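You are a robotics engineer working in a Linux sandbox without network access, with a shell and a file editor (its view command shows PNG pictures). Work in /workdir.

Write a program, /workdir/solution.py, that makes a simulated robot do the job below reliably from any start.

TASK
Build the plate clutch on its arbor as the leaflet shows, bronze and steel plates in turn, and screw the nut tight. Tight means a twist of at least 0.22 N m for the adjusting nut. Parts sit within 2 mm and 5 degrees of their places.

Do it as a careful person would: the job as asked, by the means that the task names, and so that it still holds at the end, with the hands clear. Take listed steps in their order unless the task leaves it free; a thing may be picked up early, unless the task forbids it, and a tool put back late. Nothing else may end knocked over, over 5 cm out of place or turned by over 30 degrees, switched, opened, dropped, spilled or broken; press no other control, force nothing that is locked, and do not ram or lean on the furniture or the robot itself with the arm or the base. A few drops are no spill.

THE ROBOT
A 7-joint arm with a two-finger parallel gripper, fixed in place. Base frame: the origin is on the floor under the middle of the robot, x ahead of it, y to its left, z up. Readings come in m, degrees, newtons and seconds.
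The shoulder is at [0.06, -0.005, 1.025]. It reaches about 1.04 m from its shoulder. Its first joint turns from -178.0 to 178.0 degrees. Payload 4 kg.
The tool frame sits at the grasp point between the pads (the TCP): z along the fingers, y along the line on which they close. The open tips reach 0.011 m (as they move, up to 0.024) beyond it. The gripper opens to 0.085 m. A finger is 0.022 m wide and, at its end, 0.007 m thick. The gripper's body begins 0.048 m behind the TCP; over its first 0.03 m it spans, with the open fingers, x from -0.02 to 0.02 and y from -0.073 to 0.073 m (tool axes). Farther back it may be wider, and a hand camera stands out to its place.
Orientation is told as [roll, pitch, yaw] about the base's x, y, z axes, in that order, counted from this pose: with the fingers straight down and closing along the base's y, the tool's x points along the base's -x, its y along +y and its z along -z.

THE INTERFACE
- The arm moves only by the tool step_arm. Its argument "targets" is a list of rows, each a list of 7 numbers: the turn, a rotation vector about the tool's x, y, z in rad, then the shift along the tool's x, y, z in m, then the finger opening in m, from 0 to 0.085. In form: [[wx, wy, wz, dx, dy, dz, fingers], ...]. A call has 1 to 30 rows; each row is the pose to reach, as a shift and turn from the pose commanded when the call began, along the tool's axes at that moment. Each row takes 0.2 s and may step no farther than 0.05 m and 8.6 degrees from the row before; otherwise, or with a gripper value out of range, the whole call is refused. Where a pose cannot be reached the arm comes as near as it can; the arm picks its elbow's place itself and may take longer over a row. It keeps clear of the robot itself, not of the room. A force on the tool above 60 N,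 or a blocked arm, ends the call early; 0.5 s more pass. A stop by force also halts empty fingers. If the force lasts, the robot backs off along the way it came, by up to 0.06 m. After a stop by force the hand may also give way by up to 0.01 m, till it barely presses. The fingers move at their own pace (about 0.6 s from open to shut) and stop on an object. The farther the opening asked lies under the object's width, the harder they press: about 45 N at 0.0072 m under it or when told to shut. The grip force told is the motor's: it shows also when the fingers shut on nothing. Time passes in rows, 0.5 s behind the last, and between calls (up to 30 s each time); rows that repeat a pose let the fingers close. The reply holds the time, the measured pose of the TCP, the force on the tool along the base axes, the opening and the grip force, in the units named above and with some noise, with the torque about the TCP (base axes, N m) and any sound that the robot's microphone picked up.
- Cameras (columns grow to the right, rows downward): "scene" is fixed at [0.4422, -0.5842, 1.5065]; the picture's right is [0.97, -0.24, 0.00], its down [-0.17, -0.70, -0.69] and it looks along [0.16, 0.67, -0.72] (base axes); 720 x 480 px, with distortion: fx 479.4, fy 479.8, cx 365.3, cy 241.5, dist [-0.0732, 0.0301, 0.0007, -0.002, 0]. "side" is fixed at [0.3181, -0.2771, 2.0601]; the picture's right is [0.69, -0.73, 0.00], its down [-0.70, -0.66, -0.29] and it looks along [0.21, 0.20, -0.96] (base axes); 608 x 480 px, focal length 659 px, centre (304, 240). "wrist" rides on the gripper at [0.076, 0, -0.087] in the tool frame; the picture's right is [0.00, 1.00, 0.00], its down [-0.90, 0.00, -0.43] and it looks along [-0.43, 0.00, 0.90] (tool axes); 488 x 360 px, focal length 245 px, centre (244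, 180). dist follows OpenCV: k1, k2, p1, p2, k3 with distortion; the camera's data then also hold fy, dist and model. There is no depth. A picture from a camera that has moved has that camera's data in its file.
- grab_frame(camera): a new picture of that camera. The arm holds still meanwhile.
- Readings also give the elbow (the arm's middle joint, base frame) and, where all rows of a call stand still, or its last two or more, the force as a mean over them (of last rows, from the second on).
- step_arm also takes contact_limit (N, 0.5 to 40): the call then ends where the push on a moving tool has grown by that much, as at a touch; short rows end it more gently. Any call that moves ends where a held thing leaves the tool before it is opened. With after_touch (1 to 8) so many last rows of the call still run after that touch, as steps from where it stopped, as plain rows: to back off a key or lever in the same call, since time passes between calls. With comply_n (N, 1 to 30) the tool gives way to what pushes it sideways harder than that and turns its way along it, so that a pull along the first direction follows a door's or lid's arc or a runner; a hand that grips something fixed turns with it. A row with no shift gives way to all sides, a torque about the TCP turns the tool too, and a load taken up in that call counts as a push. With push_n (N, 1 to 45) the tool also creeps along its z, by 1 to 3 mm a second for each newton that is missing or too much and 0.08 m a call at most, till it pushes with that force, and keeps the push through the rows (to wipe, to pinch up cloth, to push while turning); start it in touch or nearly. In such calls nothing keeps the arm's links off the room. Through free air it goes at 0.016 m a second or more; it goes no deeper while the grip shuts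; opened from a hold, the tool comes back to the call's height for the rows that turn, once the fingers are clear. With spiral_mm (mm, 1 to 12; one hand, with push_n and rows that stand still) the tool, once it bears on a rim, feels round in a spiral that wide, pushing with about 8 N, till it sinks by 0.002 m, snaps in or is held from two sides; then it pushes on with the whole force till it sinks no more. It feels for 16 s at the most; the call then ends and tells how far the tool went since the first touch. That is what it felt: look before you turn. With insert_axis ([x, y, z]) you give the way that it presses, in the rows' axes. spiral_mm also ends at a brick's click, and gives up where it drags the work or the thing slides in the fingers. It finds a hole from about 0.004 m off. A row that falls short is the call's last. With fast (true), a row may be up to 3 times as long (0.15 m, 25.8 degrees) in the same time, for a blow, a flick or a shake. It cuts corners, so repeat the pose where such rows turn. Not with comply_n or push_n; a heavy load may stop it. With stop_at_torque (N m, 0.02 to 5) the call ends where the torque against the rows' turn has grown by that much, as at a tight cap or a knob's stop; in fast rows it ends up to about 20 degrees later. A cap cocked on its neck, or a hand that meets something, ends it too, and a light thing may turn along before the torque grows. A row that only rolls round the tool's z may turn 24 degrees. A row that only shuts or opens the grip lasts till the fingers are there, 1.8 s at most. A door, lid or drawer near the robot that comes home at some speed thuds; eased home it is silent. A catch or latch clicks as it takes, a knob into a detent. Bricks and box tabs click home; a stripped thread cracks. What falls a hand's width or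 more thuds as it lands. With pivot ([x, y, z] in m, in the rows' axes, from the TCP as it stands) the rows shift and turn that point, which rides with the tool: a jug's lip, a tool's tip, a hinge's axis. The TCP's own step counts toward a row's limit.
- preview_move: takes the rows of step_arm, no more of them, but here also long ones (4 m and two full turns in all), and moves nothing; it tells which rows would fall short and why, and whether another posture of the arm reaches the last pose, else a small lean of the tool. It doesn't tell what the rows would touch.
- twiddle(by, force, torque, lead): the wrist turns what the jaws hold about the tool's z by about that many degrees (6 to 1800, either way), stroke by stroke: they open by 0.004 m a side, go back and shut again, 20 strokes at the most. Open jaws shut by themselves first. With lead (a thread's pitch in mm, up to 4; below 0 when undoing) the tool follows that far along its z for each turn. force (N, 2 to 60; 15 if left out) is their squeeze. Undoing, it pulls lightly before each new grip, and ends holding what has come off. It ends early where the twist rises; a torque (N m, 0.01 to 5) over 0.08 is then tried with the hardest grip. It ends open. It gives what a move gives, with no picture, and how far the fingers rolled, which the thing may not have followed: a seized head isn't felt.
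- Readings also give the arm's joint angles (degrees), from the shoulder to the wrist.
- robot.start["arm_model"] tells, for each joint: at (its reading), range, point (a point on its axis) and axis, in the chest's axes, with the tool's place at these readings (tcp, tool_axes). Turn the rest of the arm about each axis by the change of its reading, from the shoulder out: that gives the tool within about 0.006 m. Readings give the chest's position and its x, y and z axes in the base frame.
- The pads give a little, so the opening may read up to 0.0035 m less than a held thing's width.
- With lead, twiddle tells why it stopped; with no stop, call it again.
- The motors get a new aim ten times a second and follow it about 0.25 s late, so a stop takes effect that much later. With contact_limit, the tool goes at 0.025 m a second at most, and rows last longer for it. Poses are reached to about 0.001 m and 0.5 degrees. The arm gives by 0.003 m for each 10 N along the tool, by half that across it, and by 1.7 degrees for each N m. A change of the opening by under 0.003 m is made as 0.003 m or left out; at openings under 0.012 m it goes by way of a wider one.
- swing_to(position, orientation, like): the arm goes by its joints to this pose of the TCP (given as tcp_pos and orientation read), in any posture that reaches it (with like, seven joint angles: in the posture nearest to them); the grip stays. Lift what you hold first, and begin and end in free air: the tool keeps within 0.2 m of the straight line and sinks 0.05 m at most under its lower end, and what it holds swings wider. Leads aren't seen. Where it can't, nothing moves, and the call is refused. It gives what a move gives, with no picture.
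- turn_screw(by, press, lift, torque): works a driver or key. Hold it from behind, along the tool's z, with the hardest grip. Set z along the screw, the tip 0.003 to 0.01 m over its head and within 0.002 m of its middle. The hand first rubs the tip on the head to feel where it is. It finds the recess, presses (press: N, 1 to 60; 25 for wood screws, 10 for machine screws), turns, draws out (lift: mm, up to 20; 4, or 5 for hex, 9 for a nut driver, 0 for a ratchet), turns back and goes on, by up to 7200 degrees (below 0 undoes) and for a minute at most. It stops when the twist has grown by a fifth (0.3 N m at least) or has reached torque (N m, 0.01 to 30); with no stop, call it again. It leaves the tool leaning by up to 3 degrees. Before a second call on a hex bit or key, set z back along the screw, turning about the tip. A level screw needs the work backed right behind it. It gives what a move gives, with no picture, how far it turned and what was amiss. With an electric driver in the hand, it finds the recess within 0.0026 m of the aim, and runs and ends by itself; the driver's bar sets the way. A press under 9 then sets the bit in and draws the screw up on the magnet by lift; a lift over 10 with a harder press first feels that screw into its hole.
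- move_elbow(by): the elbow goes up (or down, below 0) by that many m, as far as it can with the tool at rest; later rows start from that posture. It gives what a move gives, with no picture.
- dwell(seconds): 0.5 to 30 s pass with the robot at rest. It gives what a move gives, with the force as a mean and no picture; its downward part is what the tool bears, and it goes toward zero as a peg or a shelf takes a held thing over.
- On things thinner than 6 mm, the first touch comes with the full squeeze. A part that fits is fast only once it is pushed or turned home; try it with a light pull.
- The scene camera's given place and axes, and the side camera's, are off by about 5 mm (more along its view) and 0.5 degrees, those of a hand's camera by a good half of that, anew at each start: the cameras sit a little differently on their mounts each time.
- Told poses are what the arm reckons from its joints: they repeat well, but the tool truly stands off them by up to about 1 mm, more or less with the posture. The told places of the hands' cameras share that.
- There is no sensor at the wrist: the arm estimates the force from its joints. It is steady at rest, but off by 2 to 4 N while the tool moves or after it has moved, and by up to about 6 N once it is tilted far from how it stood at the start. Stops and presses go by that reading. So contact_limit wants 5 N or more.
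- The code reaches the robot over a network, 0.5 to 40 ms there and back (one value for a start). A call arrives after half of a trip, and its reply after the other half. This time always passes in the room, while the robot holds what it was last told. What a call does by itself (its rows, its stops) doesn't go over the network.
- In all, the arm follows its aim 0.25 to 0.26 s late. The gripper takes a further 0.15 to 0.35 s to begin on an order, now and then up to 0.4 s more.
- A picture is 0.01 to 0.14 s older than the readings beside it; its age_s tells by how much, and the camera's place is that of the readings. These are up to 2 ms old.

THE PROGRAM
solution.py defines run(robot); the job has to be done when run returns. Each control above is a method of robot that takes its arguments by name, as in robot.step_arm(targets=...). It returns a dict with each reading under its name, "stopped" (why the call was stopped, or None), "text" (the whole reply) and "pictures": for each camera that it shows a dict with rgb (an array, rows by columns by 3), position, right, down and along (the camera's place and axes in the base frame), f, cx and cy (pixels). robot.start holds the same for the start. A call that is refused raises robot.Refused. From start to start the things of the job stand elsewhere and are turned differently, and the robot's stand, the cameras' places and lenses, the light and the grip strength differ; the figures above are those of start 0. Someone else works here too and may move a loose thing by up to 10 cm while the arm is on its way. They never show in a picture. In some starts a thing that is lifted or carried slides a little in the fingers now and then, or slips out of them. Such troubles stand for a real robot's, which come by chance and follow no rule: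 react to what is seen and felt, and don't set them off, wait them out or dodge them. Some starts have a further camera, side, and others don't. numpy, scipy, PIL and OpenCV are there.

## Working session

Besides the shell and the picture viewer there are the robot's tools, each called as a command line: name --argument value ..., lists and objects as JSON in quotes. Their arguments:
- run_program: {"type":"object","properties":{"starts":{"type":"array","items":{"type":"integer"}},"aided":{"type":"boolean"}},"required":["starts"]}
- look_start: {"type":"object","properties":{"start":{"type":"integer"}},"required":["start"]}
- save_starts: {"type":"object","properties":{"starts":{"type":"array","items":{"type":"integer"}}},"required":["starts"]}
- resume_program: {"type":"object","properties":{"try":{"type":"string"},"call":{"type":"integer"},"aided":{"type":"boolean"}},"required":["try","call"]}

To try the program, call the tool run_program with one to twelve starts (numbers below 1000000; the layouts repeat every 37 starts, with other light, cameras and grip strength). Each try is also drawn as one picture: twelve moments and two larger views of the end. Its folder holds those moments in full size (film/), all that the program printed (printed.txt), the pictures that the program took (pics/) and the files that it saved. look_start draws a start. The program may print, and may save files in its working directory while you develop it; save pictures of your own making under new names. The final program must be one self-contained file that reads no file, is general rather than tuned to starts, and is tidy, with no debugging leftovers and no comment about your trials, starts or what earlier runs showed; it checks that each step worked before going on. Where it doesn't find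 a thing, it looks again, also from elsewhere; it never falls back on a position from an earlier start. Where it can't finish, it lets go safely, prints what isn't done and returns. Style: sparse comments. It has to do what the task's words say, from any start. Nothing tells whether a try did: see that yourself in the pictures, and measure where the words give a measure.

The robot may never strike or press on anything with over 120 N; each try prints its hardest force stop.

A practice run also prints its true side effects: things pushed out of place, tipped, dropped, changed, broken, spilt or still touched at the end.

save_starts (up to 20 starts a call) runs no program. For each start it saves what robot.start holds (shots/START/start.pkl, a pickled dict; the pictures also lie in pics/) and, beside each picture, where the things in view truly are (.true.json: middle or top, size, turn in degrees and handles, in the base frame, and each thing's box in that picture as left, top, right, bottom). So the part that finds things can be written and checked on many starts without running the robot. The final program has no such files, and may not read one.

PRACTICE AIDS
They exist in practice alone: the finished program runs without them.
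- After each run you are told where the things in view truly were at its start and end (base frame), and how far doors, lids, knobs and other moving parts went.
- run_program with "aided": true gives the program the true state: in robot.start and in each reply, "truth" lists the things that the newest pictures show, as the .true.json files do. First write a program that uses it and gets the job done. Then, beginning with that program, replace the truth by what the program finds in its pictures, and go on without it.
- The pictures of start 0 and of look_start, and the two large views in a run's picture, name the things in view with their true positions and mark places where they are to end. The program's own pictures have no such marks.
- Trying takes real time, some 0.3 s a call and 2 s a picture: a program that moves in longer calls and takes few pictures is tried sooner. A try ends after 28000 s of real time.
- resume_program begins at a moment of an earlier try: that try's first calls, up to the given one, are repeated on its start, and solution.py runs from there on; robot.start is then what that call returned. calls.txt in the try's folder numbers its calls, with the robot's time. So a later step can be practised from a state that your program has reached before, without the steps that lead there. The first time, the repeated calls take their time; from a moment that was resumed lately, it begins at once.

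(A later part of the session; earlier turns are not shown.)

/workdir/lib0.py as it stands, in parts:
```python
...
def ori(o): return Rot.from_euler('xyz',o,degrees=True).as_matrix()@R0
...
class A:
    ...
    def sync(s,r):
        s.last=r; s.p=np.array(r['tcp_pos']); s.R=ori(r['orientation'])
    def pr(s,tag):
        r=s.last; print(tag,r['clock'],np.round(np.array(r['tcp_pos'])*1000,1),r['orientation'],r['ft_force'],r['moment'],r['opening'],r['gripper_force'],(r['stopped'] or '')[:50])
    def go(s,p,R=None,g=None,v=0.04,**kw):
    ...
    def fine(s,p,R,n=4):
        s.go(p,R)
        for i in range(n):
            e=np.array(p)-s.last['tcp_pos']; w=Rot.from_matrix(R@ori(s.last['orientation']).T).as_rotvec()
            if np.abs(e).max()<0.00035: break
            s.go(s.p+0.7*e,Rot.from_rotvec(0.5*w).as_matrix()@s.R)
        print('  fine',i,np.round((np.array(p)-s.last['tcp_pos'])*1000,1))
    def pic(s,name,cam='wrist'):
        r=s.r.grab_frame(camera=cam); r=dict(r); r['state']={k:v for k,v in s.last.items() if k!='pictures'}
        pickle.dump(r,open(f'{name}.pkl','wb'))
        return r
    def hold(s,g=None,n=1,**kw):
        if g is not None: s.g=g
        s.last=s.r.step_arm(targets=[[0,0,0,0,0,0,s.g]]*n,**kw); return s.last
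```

```bash
cd /workdir; ls runs; ls runs/010_start2 | head -80; cat solution.py; cat cal0.py
```

```text
003_start5
004_start0
005_start0
006_start0
007_start0
008_start0
009_start0
010_start19
010_start2
010_start23
010_start3
010_start5
010_start7
011_start7
b0_hover.pkl
b0_over.pkl
b2_hover.pkl
b2_over.pkl
b4_hover.pkl
b4_over.pkl
b6_hover.pkl
b6_over.pkl
cal0.pkl
cal1.pkl
cal2.pkl
cal3.pkl
calls.txt
collar_hover.pkl
collar_over.pkl
drum_hover.pkl
drum_over.pkl
film
film.png
high.pkl
hub_hover.pkl
hub_over.pkl
nut_hover.pkl
nut_over.pkl
pics
press_hover.pkl
press_over.pkl
printed.txt
s1_hover.pkl
s1_over.pkl
s3_hover.pkl
s3_over.pkl
s5_hover.pkl
s5_over.pkl
solution.py
sv0.pkl
sv1.pkl
sv2.pkl
sv3.pkl
sv4.pkl
sv5.pkl
washer_hover.pkl
washer_over.pkl
import numpy as np, pickle, cv2
from scipy.spatial.transform import Rotation as Rot
R0=np.diag([-1.,1,-1])
def ori(o): return Rot.from_euler('xyz',o,degrees=True).as_matrix()@R0
def tip(w): return np.interp(w,[0.0,0.0223,0.0343,0.0463,0.0583,0.0665,0.0852],[0.0246,0.0245,0.0234,0.022,0.0197,0.0174,0.0111])
class A:
    def __init__(s,robot):
        s.r=robot; s.sync(robot.start); s.g=0.085
    def sync(s,r):
        s.last=r; s.p=np.array(r['tcp_pos']); s.R=ori(r['orientation'])
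    def pr(s,tag):
        r=s.last; print(tag,r['clock'],np.round(np.array(r['tcp_pos'])*1000,1),r['orientation'],r['ft_force'],r['moment'],r['opening'],r['gripper_force'],(r['stopped'] or '')[:50])
    def go(s,p,R=None,g=None,v=0.04,**kw):
        p=np.array(p,float); R=s.R if R is None else R
        if g is not None: s.g=g
        while True:
            w=Rot.from_matrix(s.R.T@R).as_rotvec(); d=s.R.T@(p-s.p)
            n=max(1,int(np.ceil(max(np.linalg.norm(d)/v,np.degrees(np.linalg.norm(w))/8))))
            m=min(n,30)
            rows=[[*(w*k/n),*(d*k/n),s.g] for k in range(1,m+1)]
            s.last=s.r.step_arm(targets=rows,**kw)
            s.p=s.p+s.R@d*m/n; s.R=s.R@Rot.from_rotvec(w*m/n).as_matrix()
            if s.last['stopped'] or np.linalg.norm(s.p-s.last['tcp_pos'])>0.006:
                if 'contact_limit' not in kw: print('!!',s.last['text'])
                s.p[2]=s.last['tcp_pos'][2]
                if np.linalg.norm(s.p-s.last['tcp_pos'])>0.006: s.sync(s.last)
                break
            if m==n: break
        return s.last
    def fine(s,p,R,n=4):
        s.go(p,R)
        for i in range(n):
            e=np.array(p)-s.last['tcp_pos']; w=Rot.from_matrix(R@ori(s.last['orientation']).T).as_rotvec()
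            if np.abs(e).max()<0.00035: break
            s.go(s.p+0.7*e,Rot.from_rotvec(0.5*w).as_matrix()@s.R)
        print('  fine',i,np.round((np.array(p)-s.last['tcp_pos'])*1000,1))
    def pic(s,name,cam='wrist'):
        r=s.r.grab_frame(camera=cam); r=dict(r); r['state']={k:v for k,v in s.last.items() if k!='pictures'}
        pickle.dump(r,open(f'{name}.pkl','wb'))
        return r
    def hold(s,g=None,n=1,**kw):
        if g is not None: s.g=g
        s.last=s.r.step_arm(targets=[[0,0,0,0,0,0,s.g]]*n,**kw); return s.last
def run(robot):
    a=A(robot); a.g=0.0; C=[0.625,0.06]
    def nut():
        r=robot.grab_frame(camera='wrist'); return [(t['yaw'],t['centre'][2]) for t in r['truth'] if 'nut' in t['name']]
    for k in range(6):
        r=robot.twiddle(by=1800,force=15,torque=0.35,lead=1.5); a.sync(r)
        print(r['clock'],r['fingers rolled'],r['strokes'],r['stopped'],r['tcp_pos'][2],r['orientation'][2],nut())
        if r['stopped']: break
    a.g=0.05
    a.go(a.p,ori([0,0,90])); a.go([*C,0.848],ori([0,0,180]))
    for j in range(2):
        a.go([*C,0.848],ori([0,0,-120])); a.hold(0.0); m=[]
        for k in range(16):
            a.last=r=robot.step_arm(targets=[[0,0,np.radians(6*(i+1)/2),0,0,0,0] for i in range(2)]); m.append(r['moment'][2])
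        print(m,np.mean(m[2:]).round(3),nut(),r['gripper_force'])
        a.sync(r); a.hold(0.05); a.go(a.p,ori([0,0,180]))
    a.go([*C,0.848],ori([0,0,-120])); m=[]
    for k in range(16):
        a.last=r=robot.step_arm(targets=[[0,0,np.radians(6*(i+1)/2),0,0,0,0.05] for i in range(2)]); m.append(r['moment'][2])
    print('free',m,np.mean(m[2:]).round(3))
from geo import *
R='runs/005_start0/'
P=[load(R+f'arb{i}.pkl') for i in range(5)]
cal=np.zeros(6)
# bolts by dark blob
def blob(p,uv,r=9):
    g=p['rgb'].astype(float); 
    u,v=np.round(uv).astype(int)
    for _ in range(3):
        w=g[v-r:v+r+1,u-r:u+r+1]; b=w[...,2]-w[...,0]; gr=w[...,1]-w[...,0]
        m=np.clip(1-(np.maximum(b,gr*2)-5)/40,0,1)*(w.sum(-1)<330)
        yy,xx=np.mgrid[-r:r+1,-r:r+1]; m=m*(np.hypot(xx,yy)<=r)
        c=np.array([u+(m*xx).sum()/m.sum(),v+(m*yy).sum()/m.sum()]); u,v=np.round(c).astype(int)
    return c
B=[back(P[0],cal,[487.5-x/2,359.5-y/2],0.751) for x,y in [(449,323),(600,323),(441,526),(622,526)]]
print(np.round(B,4))
B=np.array(B)
for it in range(3):
    obs=[[blob(p,proj(p,cal,b)) for b in B] for p in P]
    def res(x):
        return np.concatenate([(proj(p,x[:6],x[6:].reshape(4,3))-o).ravel() for p,o in zip(P,obs)]+[x[:3]/0.003*.2,x[3:6]/0.005*.2])
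    s=least_squares(res,np.r_[cal,B.ravel()],x_scale=1e-3); cal=s.x[:6]; B=s.x[6:].reshape(4,3)
    print(np.round(cal*1000,2),np.round(B,4),np.std(s.fun))
print(B.mean(0))
```

```bash
cd /workdir; cat runs/011_start7/printed.txt | cut -c1-600; tail -5 runs/011_start7/calls.txt | cut -c1-300; grep -n twiddle runs/011_start7/calls.txt | cut -c1-400; cat runs/008_start0/printed.txt | cut -c1-500 | tail -20; cat runs/009_start0/printed.txt | cut -c1-700 | tail -20
```

```text
336.1 900.0 6 None 0.8534 -0.2 [(-44.0, 0.832)]
396.3 720.0 5 None 0.8514 -0.4 [(-42.0, 0.829)]
460.7 367.0 7 the twist at the wrist rose to the torque asked for 0.8516 161.5 [(36.0, 0.828)]
[0.1, -0.05, 0.11, 0.19, 0.21, 0.4, 0.12, 0.28, 0.05, 0.05, 0.09, 0.22, 0.08, 0.15, 0.23, 0.11] 0.164 [(30.0, 0.828)] 21.7
[0.25, -0.03, 0.13, 0.0, 0.22, -0.04, 0.26, 0.14, 0.23, 0.23, 0.01, 0.29, 0.18, 0.29, 0.28, 0.15] 0.169 [(28.0, 0.828)] 22.0
free [0.01, 0.09, 0.0, 0.05, 0.04, -0.06, -0.01, 0.0, 0.04, -0.03, 0.07, 0.14, 0.06, 0.13, 0.14, 0.06] 0.045
310 521.1 s step_arm
311 522.0 s step_arm
312 522.9 s step_arm
313 523.8 s step_arm
314 524.7 s step_arm
248:248 336.1 s twiddle
250:250 396.3 s twiddle
252:252 460.7 s twiddle
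clock: 603.5 | tcp_pos: [0.6751, 0.0101, 0.8476] | orientation: [-0.2, -0.7, 103.5] | ft_force: [-1.2, -0.1, 1.2] | moment: [0.24, -0.27, 0.11] | opening: 0.0509 | gripper_force: 0.1 | fingers rolled: 297.0 | strokes: 6 | stopped: the twist at the wrist rose to the torque asked for ['stopped', 'text', 'clock', 'tcp_pos', 'orientation', 'ft_force', 'mean force', 'moment', 'opening', 'gripper_force', 'joint angles', 'elbow', 'chest position', 'chest axes', 'fingers rolled', 'strokes', 'truth', 'pi
shut 609.0 [675.   10.3 847.3] [0.2, 0.1, -179.9] [-0.6, 0.0, 0.4] [0.48, -0.3, -0.07] 0.0341 44.6 
rest 610.1 [675.   10.3 847.3] [0.2, 0.1, -179.8] [0.2, 0.7, 0.2] [-0.2, -0.2, 0.15] 0.0341 44.9 
turn0 611.1 [675.   10.3 847.2] [0.2, 0.1, 179.8] [-0.9, 0.2, 0.9] [0.0, -0.14, 0.44] 0.0341 44.6 
turn1 612.0 [674.9  10.3 847.2] [0.1, 0.1, 178.9] [-0.3, 0.1, 0.0] [0.14, -0.11, 0.49] 0.0341 45.0 
turn2 612.9 [675.1  10.3 847.2] [0.0, 0.1, 177.9] [-0.3, 0.3, 0.1] [-0.01, -0.17, 0.43] 0.0341 44.8 
turn3 613.8 [675.   10.2 847.2] [0.0, 0.1, 176.8] [-0.4, 0.6, -0.5] [-0.17, -0.2, 0.4] 0.0341 44.3 
turn4 614.8 [675.1  10.2 847.2] [-0.1, 0.1, 175.8] [-0.1, 0.3, -0.2] [0.16, -0.23, 0.36] 0.0341 44.3 
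turn5 615.7 [674.9  10.2 847.2] [-0.1, 0.1, 174.8] [-0.8, 0.2, 0.1] [0.14, -0.23, 0.3] 0.0341 44.4 
turn6 616.6 [674.7  10.2 847.2] [-0.1, 0.1, 173.9] [-1.5, -0.1, 0.5] [0.2, -0.28, 0.31] 0.0341 44.9 
turn7 617.5 [674.6  10.3 847.2] [-0.1, 0.0, 172.6] [-3.1, 0.8, 0.8] [-0.02, -0.21, 0.27] 0.0341 44.7 
turn8 618.5 [674.8  10.2 847.2] [-0.1, 0.0, 171.6] [-0.2, 1.2, 0.5] [-0.26, -0.19, 0.33] 0.0341 44.8 
turn9 619.4 [675.1  10.2 847.2] [-0.2, 0.0, 170.5] [-0.3, 0.6, 0.9] [0.14, -0.17, 0.16] 0.0341 45.2 
turn10 620.3 [675.2  10.2 847.2] [-0.2, 0.0, 169.8] [-0.8, 0.2, 1.2] [0.15, -0.19, 0.11] 0.0341 45.3 
turn11 621.2 [675.4  10.1 847.2] [-0.3, 0.1, 168.7] [1.0, 0.9, 0.6] [-0.13, -0.21, 0.35] 0.0341 44.8 
open 622.3 [675.5  10.2 847.3] [-0.1, 0.1, 168.1] [-0.6, 1.0, 0.5] [-0.05, -0.21, -0.1] 0.0497 0.0 
2 170.6 0.42 1.6 0.8488  
2 160.4 0.36 1.2 0.8486 [(165.0, 0.828)] 
2 150.4 0.45 0.8 0.8485  
2 140.6 0.53 1.0 0.8487 [(149.0, 0.828)] 
2 130.9 0.58 0.0 0.8487  
2 120.8 0.6 -0.1 0.8484 [(132.0, 0.828)] 
open [0.24, -0.37, -0.05] [(132.0, 0.828)]
3 -130.4 0.26 0.8 0.8484  
3 -139.7 0.57 0.6 0.8483 [(127.0, 0.828)] 
3 -150.3 0.54 0.6 0.8484  
3 -159.9 0.54 0.4 0.8483 [(126.0, 0.828)] 
3 -170.5 0.27 1.0 0.8483  
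3 179.8 0.23 1.8 0.8482 [(126.0, 0.828)] 
3 169.9 0.33 2.0 0.8481  
3 160.0 0.49 1.6 0.8482 [(126.0, 0.828)] 
3 149.7 0.43 1.1 0.8481  
3 139.9 0.41 0.6 0.8482 [(126.0, 0.828)] 
3 130.0 0.58 1.2 0.8482  
3 119.7 0.43 1.1 0.8482 [(126.0, 0.828)] 
open [0.11, -0.18, 0.08] [(126.0, 0.828)]
```

View /workdir/start0/pics/000_scene.png

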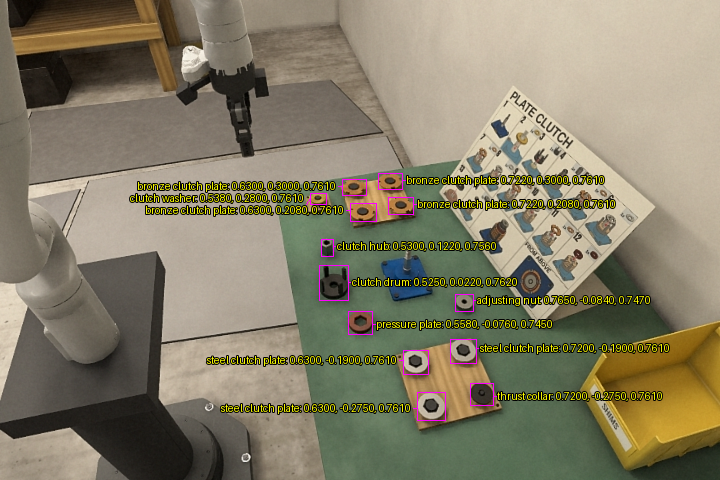

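```bash
cd /workdir; cat lib0.py > solution.py; cat >> solution.py <<'EOF'
def run(robot):
    a=A(robot); a.g=0.05; C=[0.625,0.06]
    def nut():
        r=robot.grab_frame(camera='wrist'); return [(t['yaw'],t['centre'][2]) for t in r['truth'] if 'nut' in t['name']]
    print('start',a.last['tcp_pos'],a.last['orientation'],nut())
    a.go([*C,0.848],ori([0,0,180]))
    for k in range(2):
        r=robot.twiddle(by=180,force=60,torque=0.6,lead=1.5); a.sync(r)
        print(r['clock'],r['fingers rolled'],r['strokes'],r['stopped'],r['tcp_pos'][2],r['orientation'][2],nut())
        a.go(a.p,ori([0,0,r['orientation'][2]/2 if r['orientation'][2]>0 else 90]) if abs(r['orientation'][2])<90 else a.R); a.go([*C,0.848],ori([0,0,180]))
    for push in (25,40,40):
        a.go([*C,0.872],ori([0,0,180])); a.go([*C,0.872],ori([0,0,-130]),0.020); a.fine([*C,0.866],ori([0,0,-130]),2)
        a.go([*C,0.855],v=0.004,contact_limit=8); a.pr('touch'); a.hold(n=3,push_n=push); a.pr('push'); a.pic(f'push{push}')
        m=[]
        for k in range(8):
            a.last=r=robot.step_arm(targets=[[0,0,np.radians(4*(i+1)),0,0,0,0.020] for i in range(3)],push_n=push); m.append(r['moment'][2])
            if r['stopped']: print(r['stopped'])
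        a.pr('end'); a.sync(r); a.go(a.p+[0,0,0.01])
        print(push,m,np.mean(m[2:]).round(3),nut())
EOF
```

```text
(no output)
```

resume_program --try "011_start7" --call 314 --aided true

```text
start 7: the program ran to its end; ended at 610 s after 63 calls; force stops 0; side effects: clutch nut is still touched; picture: runs/012_start7/film.png
truly, at the start (base frame, m): clutch washer middle [0.488, 0.33, 0.761], turned -90.0 degrees; clutch drum middle [0.529, 0.143, 0.762], turned -14.0 degrees; clutch hub middle [0.725, -0.155, 0.756], turned 1.0 degrees; bronze clutch plate middle [0.58, 0.35, 0.761], turned -90.0 degrees; steel clutch plate middle [0.58, -0.14, 0.761], turned -73.0 degrees; bronze clutch plate middle [0.58, 0.258, 0.761], turned -68.0 degrees; steel clutch plate middle [0.58, -0.225, 0.761], turned -39.0 degrees; bronze clutch plate middle [0.672, 0.35, 0.761], turned -46.0 degrees; steel clutch plate middle [0.67, -0.14, 0.761], turned -5.0 degrees; bronze clutch plate middle [0.672, 0.258, 0.761], turned -24.0 degrees; pressure plate middle [0.503, -0.057, 0.745], turned 63.0 degrees; thrust collar middle [0.67, -0.225, 0.761], turned -90.0 degrees; adjusting nut middle [0.615, -0.059, 0.747], turned 129.0 degrees
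truly, at the end (base frame, m): clutch drum middle [0.625, 0.06, 0.788], turned 0.0 degrees; bronze clutch plate middle [0.626, 0.06, 0.788], turned -91.0 degrees; bronze clutch plate middle [0.625, 0.06, 0.78], turned -90.0 degrees; bronze clutch plate middle [0.625, 0.06, 0.804], turned -91.0 degrees; bronze clutch plate middle [0.626, 0.06, 0.796], turned -1.0 degrees; pressure plate middle [0.625, 0.06, 0.811], turned 89.0 degrees; thrust collar middle [0.625, 0.061, 0.818], turned -62.0 degrees; adjusting nut middle [0.625, 0.06, 0.828], turned 17.0 degrees; clutch leaflet middle [0.902, 0.014, 0.873], turned -106.0 degrees
 the commanded pose is now the measured one
25 [0.05, 0.09, 0.13, 0.02, 0.21, 0.11, 0.2, 0.26] 0.155 [(25.0, 0.828)]
  fine 1 [-0.2 -0.2  0.1]
touch 581.1 [624.3  61.7 859.8] [-0.2, 0.3, -129.8] [-3.7, 0.3, 1.7] [0.02, -0.17, 0.02] 0.0192 0.0 stopped in row 3: the force on the tool changed by
push 582.2 [624.9  61.2 859.5] [-0.1, 0.6, -129.8] [-9.3, -1.2, 27.6] [0.02, 0.31, 0.02] 0.0207 2.2 
stopped in row 3: the held thing left the tool; the commanded pose is now the measured one
end 591.0 [639.9  52.  859.9] [-0.3, 2.5, 142.1] [-7.8, -2.6, 26.6] [-0.45, 0.3, 0.01] 0.0213 3.6 
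!! clock: 591.7
tcp_pos: [0.6397, 0.0517, 0.8599]
orientation: [-0.3, 2.3, 142.1]
ft_force: [-4.4, -2.1, 13.2]
moment: [-0.28, 0.07, 0.08]
opening: 0.0203
gripper_force: 2.4
joint angles: [12.0, 45.1, 11.9, 74.5, -8.2, 59.3, -37.5]
elbow: [0.354, 0.0569, 1.3209]
joints allow a turn about the tool's z of: [170.0, -250.0]
chest position: [-0.0003, -0.0003, 1.0248]
chest axes: [[1.0, 0.0, 0.0003], [0.0, 1.0, 0.0001], [-0.0003, -0.0001, 1.0]]
40 [0.38, 0.29, 0.03, 0.49, 0.42, 0.4, 0.14, 0.01] 0.248 [(22.0, 0.828)]
!! clock: 593.2
tcp_pos: [0.6227, 0.0623, 0.8638]
orientation: [-0.4, 0.1, -179.9]
ft_force: [-2.1, -0.8, -0.1]
moment: [-0.22, -0.08, -0.06]
opening: 0.0196
gripper_force: 0.2
joint angles: [6.6, 43.9, 1.2, 75.6, -1.4, 60.4, -5.0]
elbow: [0.3499, 0.0279, 1.3279]
joints allow a turn about the tool's z of: [200.0, -220.0]
chest position: [0.0, 0.0, 1.0247]
chest axes: [[1.0, 0.0, 0.0], [0.0, 1.0, 0.0], [0.0, 0.0, 1.0]]
  fine 1 [ 0.6 -0.6  0.2]
touch 598.7 [623.5  62.  859.5] [0.0, 0.1, -130.2] [-2.2, 0.6, 0.2] [-0.11, -0.27, 0.13] 0.0196 0.0 stopped in row 3: the force on the tool changed by
push 599.8 [624.3  61.3 859.4] [0.0, 0.3, -130.2] [-10.7, -1.0, 27.6] [-0.01, 0.18, 0.1] 0.0213 2.5 
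end 608.9 [634.9  51.3 859.4] [-0.8, 1.7, 134.4] [2.5, -13.2, 40.9] [-0.33, 0.41, 0.26] 0.0217 4.4 
!! clock: 610.3
tcp_pos: [0.6342, 0.052, 0.8601]
orientation: [-0.6, 1.6, 134.2]
ft_force: [-3.4, -0.2, 1.2]
moment: [-0.1, -0.33, -0.04]
opening: 0.0196
gripper_force: 0.5
joint angles: [13.3, 44.8, 14.5, 75.4, -10.8, 59.6, -43.4]
elbow: [0.351, 0.0628, 1.322]
joints allow a turn about the tool's z of: [160.0, -260.0]
chest position: [-0.0001, 0.0001, 1.0248]
chest axes: [[1.0, 0.0001, 0.0], [-0.0001, 1.0, 0.0], [0.0, 0.0, 1.0]]
stopped in row 1: the held thing left the tool; the commanded pose is now the measured one
40 [0.33, 0.24, 0.29, 0.25, 0.32, 0.49, 0.41, 0.26] 0.337 [(17.0, 0.828)]
```

```bash
cd /workdir; grep -v '^[a-z_ ]*:\|joints allow' runs/012_start7/printed.txt | cut -c1-300 | head -12; ls runs/012_start7 runs/012_start7/pics | head -40
```

```text
start [0.6251, 0.0606, 0.8478] [-0.2, 0.1, 143.8] [(28.0, 0.828)]
536.0 180.0 2 None 0.8479 0.1 [(27.0, 0.828)]
551.1 180.0 2 None 0.8481 -0.2 [(25.0, 0.828)]
  fine 1 [-0.3  0.2  0.1]
touch 562.5 [625.   59.9 859.6] [-0.1, 0.1, -130.1] [-2.0, 1.1, 1.3] [-0.28, -0.29, -0.01] 0.0203 0.1 stopped in row 3: the force on the tool changed by
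push 564.1 [625.2  59.7 859.5] [0.0, 0.2, -129.9] [-8.6, -0.8, 23.0] [-0.41, 0.14, 0.1] 0.0207 2.6 
stopped in row 3: the held thing left the tool; the commanded pose is now the measured one
end 572.9 [632.4  50.8 859.6] [-0.4, 1.0, 141.2] [-2.5, -8.7, 25.8] [-0.3, 0.01, 0.26] 0.0213 3.7 
!! clock: 574.2
stopped in row 1: the held thing left the tool; the commanded pose is now the measured one
25 [0.05, 0.09, 0.13, 0.02, 0.21, 0.11, 0.2, 0.26] 0.155 [(25.0, 0.828)]
  fine 1 [-0.2 -0.2  0.1]
runs/012_start7:
calls.txt
film
film.png
pics
printed.txt
push25.pkl
push40.pkl
solution.py

runs/012_start7/pics:
357_wrist.json
357_wrist.png
360_wrist.json
360_wrist.png
365_wrist.json
365_wrist.png
374_wrist.json
374_wrist.png
385_wrist.json
385_wrist.png
393_wrist.json
393_wrist.png
403_wrist.json
403_wrist.png
411_wrist.json
411_wrist.png
422_wrist.json
422_wrist.png
```

```bash
cd /workdir; cat lib0.py > solution.py; cat >> solution.py <<'EOF'
def run(robot):
    a=A(robot); a.g=0.05; C=np.array([0.625,0.06])
    def nut():
        r=robot.grab_frame(camera='wrist'); return [t['yaw'] for t in r['truth'] if 'nut' in t['name']]
    def pressturn(push,op,sgn,n=8):
        R=ori([0,0,180+sgn*50])
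        a.go([*C,0.872],ori([0,0,180])); a.go([*C,0.872],R,op); a.go([*C,0.866],R)
        a.go([*C,0.855],v=0.004,contact_limit=8); z=a.last['tcp_pos'][2]
        m=[];f=[]
        for k in range(n+1):
            w=np.radians(12*sgn) if k else 0
            p=np.array([*C,z]); d=a.R.T@(p-a.p)*[1,1,0]
            r=a.last=robot.step_arm(targets=[[0,0,w*(i+1)/3,*(d*(i+1)/3),op] for i in range(3)],push_n=push); a.sync(r)
            m.append(r['moment'][2]); f.append(r['ft_force'][2])
            if r['stopped']: print(k,r['stopped'][:50])
        a.pr('end'); 
        for i in range(3):
            r=a.last=robot.step_arm(targets=[[0,0,0,0,0,-0.01,op]]); a.sync(r)
            if r['tcp_pos'][2]>z+0.004: break
        print(push,op,sgn,m,np.mean(m[2:]).round(3),np.mean(f[2:]).round(1),nut())
    def gripturn(sgn,n,st):
        R=ori([0,0,180+sgn*60])
        a.go([*C,0.872],ori([0,0,180]),0.05); a.go([*C,0.872],R); a.go([*C,0.848],R); a.hold(0.0)
        for k in range(n):
            robot.step_arm(targets=[[0,0,np.radians(st*sgn*(i+1)/2),0,0,0,0] for i in range(2)])
            m=[]
            for i in range(6): r=robot.step_arm(targets=[[0,0,0,0,0,0,0]]); m.append(r['moment'][2])
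            print('   ',r['orientation'][2],np.mean(m).round(2),nut())
        a.sync(r); a.hold(0.05); a.go(a.p+[0,0,0.024])
    print(nut())
    pressturn(45,0.022,1); pressturn(45,0.027,1); pressturn(45,0.027,-1); pressturn(45,0.027,-1,4)
    gripturn(1,12,11);
EOF
```

```text
(no output)
```

resume_program --try "011_start7" --call 314 --aided true

```text
start 7: the program ran to its end; ended at 672 s after 167 calls; force stops 0; side effects: none; picture: runs/013_start7/film.png
truly, at the start (base frame, m): clutch washer middle [0.488, 0.33, 0.761], turned -90.0 degrees; clutch drum middle [0.529, 0.143, 0.762], turned -14.0 degrees; clutch hub middle [0.725, -0.155, 0.756], turned 1.0 degrees; bronze clutch plate middle [0.58, 0.35, 0.761], turned -90.0 degrees; steel clutch plate middle [0.58, -0.14, 0.761], turned -73.0 degrees; bronze clutch plate middle [0.58, 0.258, 0.761], turned -68.0 degrees; steel clutch plate middle [0.58, -0.225, 0.761], turned -39.0 degrees; bronze clutch plate middle [0.672, 0.35, 0.761], turned -46.0 degrees; steel clutch plate middle [0.67, -0.14, 0.761], turned -5.0 degrees; bronze clutch plate middle [0.672, 0.258, 0.761], turned -24.0 degrees; pressure plate middle [0.503, -0.057, 0.745], turned 63.0 degrees; thrust collar middle [0.67, -0.225, 0.761], turned -90.0 degrees; adjusting nut middle [0.615, -0.059, 0.747], turned 129.0 degrees
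truly, at the end (base frame, m): clutch drum middle [0.625, 0.06, 0.788], turned -6.0 degrees; bronze clutch plate middle [0.626, 0.059, 0.788], turned -96.0 degrees; bronze clutch plate middle [0.625, 0.06, 0.78], turned -96.0 degrees; bronze clutch plate middle [0.625, 0.059, 0.804], turned -96.0 degrees; bronze clutch plate middle [0.626, 0.06, 0.796], turned -6.0 degrees; pressure plate middle [0.625, 0.06, 0.811], turned 84.0 degrees; thrust collar middle [0.625, 0.06, 0.818], turned -67.0 degrees; adjusting nut middle [0.625, 0.06, 0.828], turned 18.0 degrees; clutch leaflet middle [0.902, 0.014, 0.873], turned -106.0 degrees
[28.0]
6 stopped in row 3: the arm was blocked; the command
7 stopped in row 1: the held thing left the tool; th
end 542.6 [629.7  53.2 859.7] [-1.4, 3.8, 145.4] [-3.2, -8.0, 23.7] [-0.42, 0.55, -0.02] 0.0243 5.1 
45 0.022 1 [-0.2, 0.45, 0.32, 0.22, 0.35, 0.25, -0.1, 0.02, -0.02] 0.149 28.6 [6.0]
4 stopped in row 3: the held thing left the tool; th
8 stopped in row 3: the arm was blocked (hand on som
end 563.3 [626.8  74.4 814.4] [-2.5, -0.4, 138.2] [-7.8, 0.5, 6.8] [-0.47, -0.63, -0.19] 0.0768 0.0 stopped in row 3: the arm was blocked (hand on som
45 0.027 1 [0.0, 0.12, 0.27, 0.15, -0.11, -0.02, 0.76, 1.11, -0.19] 0.281 26.4 [-6.0]
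end 584.6 [620.6  61.8 817.4] [0.6, 1.3, -134.2] [-12.8, 10.5, 38.1] [-0.06, -0.26, -0.31] 0.0844 0.0 
45 0.027 -1 [-0.06, -0.29, -0.24, -0.16, -0.03, -0.03, -0.29, -0.2, -0.31] -0.18 36.1 [12.0]
4 stopped in row 3: the arm was blocked (hand on som
end 600.6 [632.6  64.4 845. ] [-2.2, 2.5, 177.5] [-5.0, 2.3, 3.7] [-0.34, -0.15, 0.05] 0.0319 3.7 stopped in row 3: the arm was blocked (hand on som
45 0.027 -1 [-0.09, -0.54, -0.02, -0.17, 0.05] -0.047 21.4 [19.0]
    -130.9 0.05 [19.0]
    -142.0 -0.0 [19.0]
    -153.0 -0.11 [19.0]
    -164.2 -0.01 [19.0]
    -175.0 0.23 [19.0]
    174.1 0.06 [19.0]
    163.1 0.21 [18.0]
    152.0 0.04 [18.0]
    141.1 0.18 [18.0]
    130.1 0.12 [18.0]
    119.0 0.09 [18.0]
    108.2 0.03 [18.0]
```

```bash
cd /workdir; cat lib0.py > solution.py; cat >> solution.py <<'EOF'
def run(robot):
    a=A(robot); a.g=0.085; C=np.array([0.625,0.06])
    def nut():
        r=robot.grab_frame(camera='wrist'); return [t['yaw'] for t in r['truth'] if 'nut' in t['name']]
    R=ori([0,0,180])
    def roll(sgn,push,n=8):
        p=np.array([*C,0.8356])+R@[0.007*sgn,-0.0225,0]
        a.go([*a.p[:2],0.87],R,0.085); a.go([*p[:2],0.87]); a.fine(p,R,2); f0=np.array(a.hold(n=3)['ft_force'])
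        F=lambda:R.T@(np.array(a.hold(n=2)['ft_force'])-f0)
        a.go(a.p+R@[0,-0.006,0],v=0.003)
        for i in range(4):
            f=F()
            if abs(f[1]-push)<3: break
            a.go(a.p+R@[0,-(push-f[1])*0.00015,0],v=0.003)
        print('press',np.round(F(),1),a.last['opening'],np.round(R.T@(a.last['tcp_pos']-p)*1000,1),np.round(R.T@(a.p-p)*1000,1))
        for k in range(n):
            a.go(a.p+R@[-0.002*sgn,0,0],v=0.002); f1=R.T@(np.array(a.last['ft_force'])-f0)
            print('  ',k,np.round(f1,1),np.round(F(),1),np.round(R.T@(a.last['tcp_pos']-p)*1000,1),a.last['stopped'],nut())
        a.pic(f'roll{sgn}')
        a.go(p+R@[-0.002*sgn*n,0,0],v=0.003); a.go([*a.p[:2],0.87])
    print(nut())
    roll(1,40,9); roll(-1,40,9); roll(-1,40,9); roll(1,40,9)
EOF
```

```text
(no output)
```

resume_program --try "011_start7" --call 314 --aided true

```text
start 7: the program ran to its end; ended at 653 s after 185 calls; force stops 0; side effects: none; picture: runs/014_start7/film.png
truly, at the start (base frame, m): clutch washer middle [0.488, 0.33, 0.761], turned -90.0 degrees; clutch drum middle [0.529, 0.143, 0.762], turned -14.0 degrees; clutch hub middle [0.725, -0.155, 0.756], turned 1.0 degrees; bronze clutch plate middle [0.58, 0.35, 0.761], turned -90.0 degrees; steel clutch plate middle [0.58, -0.14, 0.761], turned -73.0 degrees; bronze clutch plate middle [0.58, 0.258, 0.761], turned -68.0 degrees; steel clutch plate middle [0.58, -0.225, 0.761], turned -39.0 degrees; bronze clutch plate middle [0.672, 0.35, 0.761], turned -46.0 degrees; steel clutch plate middle [0.67, -0.14, 0.761], turned -5.0 degrees; bronze clutch plate middle [0.672, 0.258, 0.761], turned -24.0 degrees; pressure plate middle [0.503, -0.057, 0.745], turned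 63.0 degrees; thrust collar middle [0.67, -0.225, 0.761], turned -90.0 degrees; adjusting nut middle [0.615, -0.059, 0.747], turned 129.0 degrees
truly, at the end (base frame, m): clutch drum middle [0.625, 0.06, 0.788], turned 0.0 degrees; bronze clutch plate middle [0.626, 0.06, 0.788], turned -90.0 degrees; bronze clutch plate middle [0.625, 0.06, 0.78], turned -90.0 degrees; bronze clutch plate middle [0.625, 0.059, 0.804], turned -90.0 degrees; bronze clutch plate middle [0.626, 0.06, 0.796], turned 0.0 degrees; pressure plate middle [0.625, 0.06, 0.811], turned 90.0 degrees; thrust collar middle [0.625, 0.061, 0.818], turned -61.0 degrees; adjusting nut middle [0.625, 0.06, 0.828], turned 24.0 degrees; clutch leaflet middle [0.902, 0.014, 0.873], turned -106.0 degrees
2], [-0.0001, 1.0, 0.0], [0.0002, 0.0, 1.0]]
  fine 1 [ 0.1 -0.3  0.6]
!! clock: 628.9
tcp_pos: [0.6323, 0.0858, 0.8348]
orientation: [0.5, -0.1, 179.6]
ft_force: [-2.7, -9.4, -0.8]
moment: [-0.24, -0.22, -0.02]
opening: 0.0857
gripper_force: 0.2
joint angles: [9.0, 47.7, 0.7, 73.7, 0.0, 58.8, -9.0]
elbow: [0.3681, 0.0441, 1.3081]
joints allow a turn about the tool's z of: [200.0, -220.0]
chest position: [0.0003, -0.0004, 1.0248]
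chest axes: [[1.0, 0.0, 0.0], [0.0, 1.0, 0.0002], [0.0, -0.0002, 1.0]]
!! clock: 632.5
tcp_pos: [0.6326, 0.086, 0.8346]
orientation: [1.1, -0.1, 179.3]
ft_force: [-4.6, -17.7, 0.3]
moment: [-0.29, -0.19, -0.1]
opening: 0.0857
gripper_force: 0.2
joint angles: [9.6, 47.8, 1.1, 73.4, 0.3, 59.0, -9.7]
elbow: [0.369, 0.0462, 1.3072]
joints allow a turn about the tool's z of: [200.0, -220.0]
chest position: [0.0002, -0.0006, 1.0248]
chest axes: [[1.0, 0.0, 0.0001], [0.0, 1.0, 0.0004], [-0.0001, -0.0004, 1.0]]
press [-0.3 22.4  0.1] 0.0857 [ 0.6 -3.5  1.1] [ 0.6 -6.8  1. ]
   0 [ 1.6 22.5  0.8] [ 1.5 22.5  0.7] [ 0.5 -3.5  1. ] None [28.0]
   1 [ 5.1 22.6  2.1] [ 5.  22.6  2. ] [ 0.3 -3.6  0.9] None [28.0]
!! clock: 639.7
tcp_pos: [0.6319, 0.086, 0.8348]
orientation: [1.0, 0.4, 180.0]
ft_force: [6.4, -21.3, -4.1]
moment: [-0.15, -0.24, 0.39]
opening: 0.0857
gripper_force: 0.4
joint angles: [9.5, 47.4, 0.9, 74.4, 0.5, 58.0, -9.1]
elbow: [0.3661, 0.0461, 1.31]
joints allow a turn about the tool's z of: [200.0, -220.0]
chest position: [0.0006, -0.0007, 1.0248]
chest axes: [[1.0, 0.0, -0.0003], [0.0, 1.0, 0.0005], [0.0003, -0.0005, 1.0]]
   2 [ 9.3 21.8  3.2] [ 9.2 21.6  3.1] [-0.2 -3.5  0.8] None [28.0]
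   3 [ 9.  21.6  1.8] [ 8.9 21.8  1.5] [-1.7 -3.5  0.7] None [28.0]
   4 [ 9.6 22.2  0.9] [ 9.7 22.3  0.8] [-3.2 -3.5  0.7] None [28.0]
   5 [10.  21.8  1.1] [ 9.9 21.6  1.3] [-5.3 -3.4  0.3] None [28.0]
   6 [10.5 22.6  1.5] [10.4 22.4  1.5] [-7.3 -3.6  0.4] None [27.0]
   7 [10.6 23.7  1. ] [10.2 23.6  1.6] [-9.5 -3.6 -0.1] None [27.0]
   8 [ 9.8 23.2  0.9] [ 9.6 23.2  0.9] [-10.9  -3.5  -0.2] None [27.0]
!! clock: 653.3
tcp_pos: [0.6067, 0.1008, 0.8686]
orientation: [0.0, -0.2, -180.0]
ft_force: [-3.7, -1.0, -2.2]
moment: [-0.01, -0.42, -0.08]
opening: 0.0851
gripper_force: 0.0
joint angles: [10.4, 42.5, 0.3, 77.4, -0.2, 60.3, -10.1]
elbow: [0.341, 0.046, 1.335]
joints allow a turn about the tool's z of: [200.0, -220.0]
chest position: [0.0005, -0.0002, 1.0248]
chest axes: [[1.0, 0.0001, -0.0002], [-0.0001, 1.0, 0.0], [0.0002, 0.0, 1.0]]
```

```bash
cd /workdir; cat runs/014_start7/printed.txt | cut -c1-200
```

```text
[28.0]
  fine 1 [-0.7 -0.6 -0.2]
!! clock: 533.1
tcp_pos: [0.6322, 0.0856, 0.8352]
orientation: [0.5, 0.1, 179.5]
ft_force: [-4.5, -10.7, -1.0]
moment: [-0.15, -0.3, 0.04]
opening: 0.0857
gripper_force: 0.6
joint angles: [9.0, 47.5, 0.6, 73.9, 0.2, 58.5, -9.2]
elbow: [0.3682, 0.0429, 1.3091]
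joints allow a turn about the tool's z of: [200.0, -220.0]
chest position: [0.0002, -0.0004, 1.0248]
chest axes: [[1.0, 0.0, 0.0001], [0.0, 1.0, 0.0002], [-0.0001, -0.0002, 1.0]]
!! clock: 536.8
tcp_pos: [0.6324, 0.0858, 0.835]
orientation: [0.9, 0.1, 179.2]
ft_force: [-4.0, -19.3, -2.0]
moment: [-0.15, -0.29, 0.11]
opening: 0.0857
gripper_force: 0.1
joint angles: [9.4, 47.6, 0.8, 73.8, 0.4, 58.6, -9.8]
elbow: [0.368, 0.0451, 1.308]
joints allow a turn about the tool's z of: [200.0, -220.0]
chest position: [0.0003, -0.0006, 1.0248]
chest axes: [[1.0, 0.0, 0.0], [0.0, 1.0, 0.0004], [0.0, -0.0004, 1.0]]
press [-1.8 21.6  2. ] 0.0857 [ 0.4 -3.3  0.7] [ 0.4 -6.5  0.6]
   0 [ 2.  21.8  3.1] [ 2.  21.7  3. ] [ 0.1 -3.4  0.6] None [28.0]
   1 [ 5.9 21.8  4.2] [ 5.8 21.7  4.3] [-0.1 -3.4  0.6] None [28.0]
!! clock: 544.0
tcp_pos: [0.6316, 0.0859, 0.8348]
orientation: [0.8, 0.6, -179.9]
ft_force: [6.3, -22.2, -4.5]
moment: [-0.24, -0.26, 0.57]
opening: 0.0857
gripper_force: 0.6
joint angles: [9.3, 47.2, 0.6, 74.8, 0.6, 57.6, -9.0]
elbow: [0.3651, 0.044, 1.3108]
joints allow a turn about the tool's z of: [200.0, -220.0]
chest position: [0.0006, -0.0007, 1.0248]
chest axes: [[1.0, 0.0, -0.0003], [0.0, 1.0, 0.0005], [0.0003, -0.0005, 1.0]]
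   2 [ 9.8 21.9  5.1] [ 9.8 22.   5.2] [-0.5 -3.4  0.8] None [28.0]
   3 [10.9 22.   5.1] [11.  21.9  5.1] [-1.1 -3.6  0.4] None [28.0]
   4 [12.8 21.5  3.5] [12.7 21.6  3.7] [-2.6 -3.6  0.4] None [28.0]
   5 [11.8 21.   3.4] [11.7 20.9  3.4] [-4.9 -3.5 -0.2] None [28.0]
   6 [11.6 19.5  3.9] [11.5 19.6  3.9] [-7.3 -3.5 -0.3] None [28.0]
   7 [11.8 19.9  1.5] [11.8 19.8  1.4] [-9.  -3.5 -0.6] None [28.0]
   8 [10.9 19.2  0.4] [10.9 19.2  0.6] [-10.7  -3.3  -0.7] None [27.0]
!! clock: 557.6
tcp_pos: [0.6081, 0.1, 0.8695]
orientation: [-0.1, 0.0, -179.9]
ft_force: [-2.2, -0.6, -1.9]
moment: [-0.15, -0.19, -0.02]
opening: 0.0851
gripper_force: 0.0
joint angles: [10.2, 42.5, 0.0, 77.3, -0.1, 60.2, -10.0]
elbow: [0.3412, 0.0451, 1.335]
joints allow a turn about the tool's z of: [200.0, -220.0]
chest position: [0.0004, -0.0003, 1.0248]
chest axes: [[1.0, 0.0, -0.0001], [0.0, 1.0, 0.0001], [0.0001, -0.0001, 1.0]]
  fine 1 [-0.5 -0.3 -0.4]
!! clock: 565.2
tcp_pos: [0.6187, 0.0859, 0.8358]
orientation: [0.9, 0.1, 179.2]
ft_force: [-0.5, -10.2, 0.4]
moment: [0.02, -0.02, 0.05]
opening: 0.0857
gripper_force: 0.2
joint angles: [9.6, 45.9, 0.9, 77.2, 0.3, 56.9, -9.9]
elbow: [0.359, 0.045, 1.317]
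joints allow a turn about the tool's z of: [200.0, -220.0]
chest position: [0.0003, -0.0004, 1.0248]
chest axes: [[1.0, 0.0, 0.0], [0.0, 1.0, 0.0002], [0.0, -0.0002, 1.0]]
!! clock: 568.8
tcp_pos: [0.6192, 0.0862, 0.8355]
orientation: [1.3, 0.1, 178.8]
ft_force: [-0.8, -18.2, 1.4]
moment: [-0.06, -0.03, 0.01]
opening: 0.0857
gripper_force: 0.5
joint angles: [10.1, 46.1, 1.3, 77.0, 0.5, 57.0, -10.7]
elbow: [0.3591, 0.048, 1.3169]
joints allow a turn about the tool's z of: [200.0, -220.0]
chest position: [0.0003, -0.0006, 1.0248]
chest axes: [[1.0, 0.0, 0.0], [0.0, 1.0, 0.0004], [0.0, -0.0004, 1.0]]
press [ 0.4 21.7  0.5] 0.0857 [ 1.3 -3.8  0.1] [ 1.2 -6.9  0.1]
   0 [-3.6 22.8 -0.8] [-3.5 22.7 -1. ] [ 1.6 -3.8  0.2] None [23.0]
   1 [-5.6 22.7 -1.7] [-5.6 22.7 -1.7] [ 1.8 -3.6  0.1] None [23.0]
!! clock: 576.1
tcp_pos: [0.6201, 0.0861, 0.8354]
orientation: [1.4, -0.7, 177.8]
ft_force: [-10.5, -22.5, 3.5]
moment: [-0.18, -0.03, -0.36]
opening: 0.0857
gripper_force: 0.4
joint angles: [10.2, 46.7, 1.5, 75.6, 0.3, 58.6, -11.5]
elbow: [0.3631, 0.0489, 1.3131]
joints allow a turn about the tool's z of: [200.0, -220.0]
chest position: [-0.0, -0.0007, 1.0248]
chest axes: [[1.0, 0.0, 0.0003], [0.0, 1.0, 0.0005], [-0.0003, -0.0005, 1.0]]
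   2 [-9.3 22.6 -2.7] [-9.1 22.6 -2.9] [ 2.1 -3.6  0.2] None [23.0]
   3 [-10.9  22.2  -2.6] [-10.7  22.1  -2.9] [ 3.7 -3.9  0.9] None [24.0]
   4 [-10.7  21.6  -2.4] [-10.5  21.5  -2.4] [ 5.7 -3.7  1.1] None [24.0]
   5 [-11.1  21.2  -0.2] [-11.   21.   -0.6] [ 7.7 -3.5  1.6] None [24.0]
   6 [-11.6  21.6  -1.3] [-11.3  21.3  -1.5] [ 9.4 -3.4  1.8] None [24.0]
   7 [-10.5  23.2  -0.6] [-10.4  23.1  -0.7] [11.6 -3.3  2.1] None [25.0]
   8 [-10.   22.3   0. ] [-9.7 22.3  0.1] [13.  -3.2  2.4] None [25.0]
!! clock: 589.5
tcp_pos: [0.64, 0.1034, 0.871]
orientation: [0.0, 0.0, 179.8]
ft_force: [0.2, -0.7, -1.7]
moment: [-0.18, 0.32, 0.04]
opening: 0.0851
gripper_force: 0.0
joint angles: [10.2, 46.4, 0.4, 68.9, -0.3, 64.7, -10.0]
elbow: [0.3611, 0.0489, 1.315]
joints allow a turn about the tool's z of: [190.0, -220.0]
chest position: [0.0004, -0.0002, 1.0248]
chest axes: [[1.0, 0.0001, -0.0001], [-0.0001, 1.0, 0.0], [0.0001, 0.0, 1.0]]
  fine 1 [-0.3  0.3  0.4]
!! clock: 597.1
tcp_pos: [0.6188, 0.0859, 0.8352]
orientation: [0.5, -0.1, 179.4]
ft_force: [-2.4, -10.1, -0.2]
moment: [-0.29, -0.21, -0.13]
opening: 0.0857
gripper_force: 0.2
joint angles: [9.3, 46.1, 0.7, 77.1, 0.1, 57.0, -9.5]
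elbow: [0.3601, 0.0429, 1.317]
joints allow a turn about the tool's z of: [200.0, -220.0]
chest position: [0.0003, -0.0004, 1.0248]
chest axes: [[1.0, 0.0, 0.0], [0.0, 1.0, 0.0002], [0.0, -0.0002, 1.0]]
!! clock: 600.7
tcp_pos: [0.6192, 0.0862, 0.8351]
orientation: [0.9, -0.1, 178.8]
ft_force: [-2.1, -19.8, -1.1]
moment: [-0.28, -0.2, -0.18]
opening: 0.0857
gripper_force: 0.0
joint angles: [9.7, 46.2, 1.0, 76.9, 0.2, 57.2, -10.3]
elbow: [0.3599, 0.046, 1.316]
joints allow a turn about the tool's z of: [200.0, -220.0]
chest position: [0.0003, -0.0006, 1.0248]
chest axes: [[1.0, 0.0, 0.0], [0.0, 1.0, 0.0005], [0.0, -0.0005, 1.0]]
press [-0.8 21.9  0.9] 0.0857 [ 1.3 -3.7  0.6] [ 1.2 -6.9  0.5]
   0 [-4.6 21.8 -0.2] [-4.4 21.7 -0.4] [ 1.6 -3.8  0.7] None [25.0]
   1 [-8.1 21.5 -1.5] [-7.8 21.7 -1.4] [ 2.  -3.8  1. ] None [26.0]
   2 [-10.1  21.6  -2.2] [-10.1  21.6  -2.2] [ 2.3 -3.8  1.1] None [26.0]
   3 [-10.5  21.4  -1.9] [-10.3  21.5  -2.1] [ 4.5 -3.7  1.6] None [26.0]
   4 [-10.1  20.9  -1.3] [-9.8 20.9 -1.4] [ 6.6 -3.8  1.8] None [26.0]
!! clock: 613.4
tcp_pos: [0.6263, 0.0859, 0.8335]
orientation: [1.2, -0.7, 178.2]
ft_force: [-12.2, -21.6, 1.4]
moment: [-0.33, -0.22, -0.39]
opening: 0.0857
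gripper_force: 0.2
joint angles: [9.8, 47.6, 1.3, 74.2, 0.1, 59.1, -10.8]
elbow: [0.3669, 0.048, 1.3081]
joints allow a turn about the tool's z of: [200.0, -220.0]
chest position: [-0.0, -0.0007, 1.0248]
chest axes: [[1.0, 0.0, 0.0003], [0.0, 1.0, 0.0005], [-0.0003, -0.0005, 1.0]]
   5 [-10.3  20.7  -1.3] [-10.1  20.7  -1.3] [ 8.4 -3.5  2.1] None [27.0]
   6 [-10.4  21.7  -1.2] [-10.2  21.7  -1.4] [ 9.8 -3.3  2.4] None [27.0]
   7 [-10.1  21.1  -1.5] [-10.   21.   -1.5] [11.6 -3.2  2.5] None [27.0]
   8 [-10.4  20.8  -0.7] [-10.2  20.7  -1. ] [14.2 -3.2  2.7] None [28.0]
!! clock: 621.4
tcp_pos: [0.6401, 0.1033, 0.873]
orientation: [-0.1, 0.1, 179.9]
ft_force: [-1.2, 1.0, -1.1]
moment: [-0.28, -0.09, 0.04]
opening: 0.0851
gripper_force: 0.1
joint angles: [10.1, 46.2, 0.3, 69.0, -0.3, 64.7, -9.8]
elbow: [0.36, 0.0481, 1.3158]
joints allow a turn about the tool's z of: [190.0, -220.0]
chest position: [0.0004, -0.0002, 1.0248]
chest axes: [[1.0, 0.0001, -0.0002], [-0.0001, 1.0, 0.0], [0.0002, 0.0, 1.0]]
  fine 1 [ 0.1 -0.3  0.6]
!! clock: 628.9
tcp_pos: [0.6323, 0.0858, 0.8348]
orientation: [0.5, -0.1, 179.6]
ft_force: [-2.7, -9.4, -0.8]
moment: [-0.24, -0.22, -0.02]
opening: 0.0857
gripper_force: 0.2
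joint angles: [9.0, 47.7, 0.7, 73.7, 0.0, 58.8, -9.0]
elbow: [0.3681, 0.0441, 1.3081]
joints allow a turn about the tool's z of: [200.0, -220.0]
chest position: [0.0003, -0.0004, 1.0248]
chest axes: [[1.0, 0.0, 0.0], [0.0, 1.0, 0.0002], [0.0, -0.0002, 1.0]]
!! clock: 632.5
tcp_pos: [0.6326, 0.086, 0.8346]
orientation: [1.1, -0.1, 179.3]
ft_force: [-4.6, -17.7, 0.3]
moment: [-0.29, -0.19, -0.1]
opening: 0.0857
gripper_force: 0.2
joint angles: [9.6, 47.8, 1.1, 73.4, 0.3, 59.0, -9.7]
elbow: [0.369, 0.0462, 1.3072]
joints allow a turn about the tool's z of: [200.0, -220.0]
chest position: [0.0002, -0.0006, 1.0248]
chest axes: [[1.0, 0.0, 0.0001], [0.0, 1.0, 0.0004], [-0.0001, -0.0004, 1.0]]
press [-0.3 22.4  0.1] 0.0857 [ 0.6 -3.5  1.1] [ 0.6 -6.8  1. ]
   0 [ 1.6 22.5  0.8] [ 1.5 22.5  0.7] [ 0.5 -3.5  1. ] None [28.0]
   1 [ 5.1 22.6  2.1] [ 5.  22.6  2. ] [ 0.3 -3.6  0.9] None [28.0]
!! clock: 639.7
tcp_pos: [0.6319, 0.086, 0.8348]
orientation: [1.0, 0.4, 180.0]
ft_force: [6.4, -21.3, -4.1]
moment: [-0.15, -0.24, 0.39]
opening: 0.0857
gripper_force: 0.4
joint angles: [9.5, 47.4, 0.9, 74.4, 0.5, 58.0, -9.1]
elbow: [0.3661, 0.0461, 1.31]
joints allow a turn about the tool's z of: [200.0, -220.0]
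chest position: [0.0006, -0.0007, 1.0248]
chest axes: [[1.0, 0.0, -0.0003], [0.0, 1.0, 0.0005], [0.0003, -0.0005, 1.0]]
   2 [ 9.3 21.8  3.2] [ 9.2 21.6  3.1] [-0.2 -3.5  0.8] None [28.0]
   3 [ 9.  21.6  1.8] [ 8.9 21.8  1.5] [-1.7 -3.5  0.7] None [28.0]
   4 [ 9.6 22.2  0.9] [ 9.7 22.3  0.8] [-3.2 -3.5  0.7] None [28.0]
   5 [10.  21.8  1.1] [ 9.9 21.6  1.3] [-5.3 -3.4  0.3] None [28.0]
   6 [10.5 22.6  1.5] [10.4 22.4  1.5] [-7.3 -3.6  0.4] None [27.0]
   7 [10.6 23.7  1. ] [10.2 23.6  1.6] [-9.5 -3.6 -0.1] None [27.0]
   8 [ 9.8 23.2  0.9] [ 9.6 23.2  0.9] [-10.9  -3.5  -0.2] None [27.0]
!! clock: 653.3
tcp_pos: [0.6067, 0.1008, 0.8686]
orientation: [0.0, -0.2, -180.0]
ft_force: [-3.7, -1.0, -2.2]
moment: [-0.01, -0.42, -0.08]
opening: 0.0851
gripper_force: 0.0
joint angles: [10.4, 42.5, 0.3, 77.4, -0.2, 60.3, -10.1]
elbow: [0.341, 0.046, 1.335]
joints allow a turn about the tool's z of: [200.0, -220.0]
chest position: [0.0005, -0.0002, 1.0248]
chest axes: [[1.0, 0.0001, -0.0002], [-0.0001, 1.0, 0.0], [0.0002, 0.0, 1.0]]
```

```bash
cd /workdir; sed -i 's/>0.006/>0.015/g' solution.py; sed -i 's/roll(1,40,9); roll(-1,40,9); roll(-1,40,9); roll(1,40,9)/roll(1,45,9); roll(1,45,9); roll(-1,45,9); roll(-1,45,9); roll(-1,45,9); roll(1,45,9);roll(1,45,9);roll(1,45,9)/; s/np.round(f1,1),//; s/,a.last\[.stopped.\],nut/,nut/' solution.py; sed -i "s/print('  fine'.*/pass/" solution.py; tail -5 solution.py
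```

```text
            print('  ',k,np.round(F(),1),np.round(R.T@(a.last['tcp_pos']-p)*1000,1),nut())
        a.pic(f'roll{sgn}')
        a.go(p+R@[-0.002*sgn*n,0,0],v=0.003); a.go([*a.p[:2],0.87])
    print(nut())
    roll(1,45,9); roll(1,45,9); roll(-1,45,9); roll(-1,45,9); roll(-1,45,9); roll(1,45,9);roll(1,45,9);roll(1,45,9)
```

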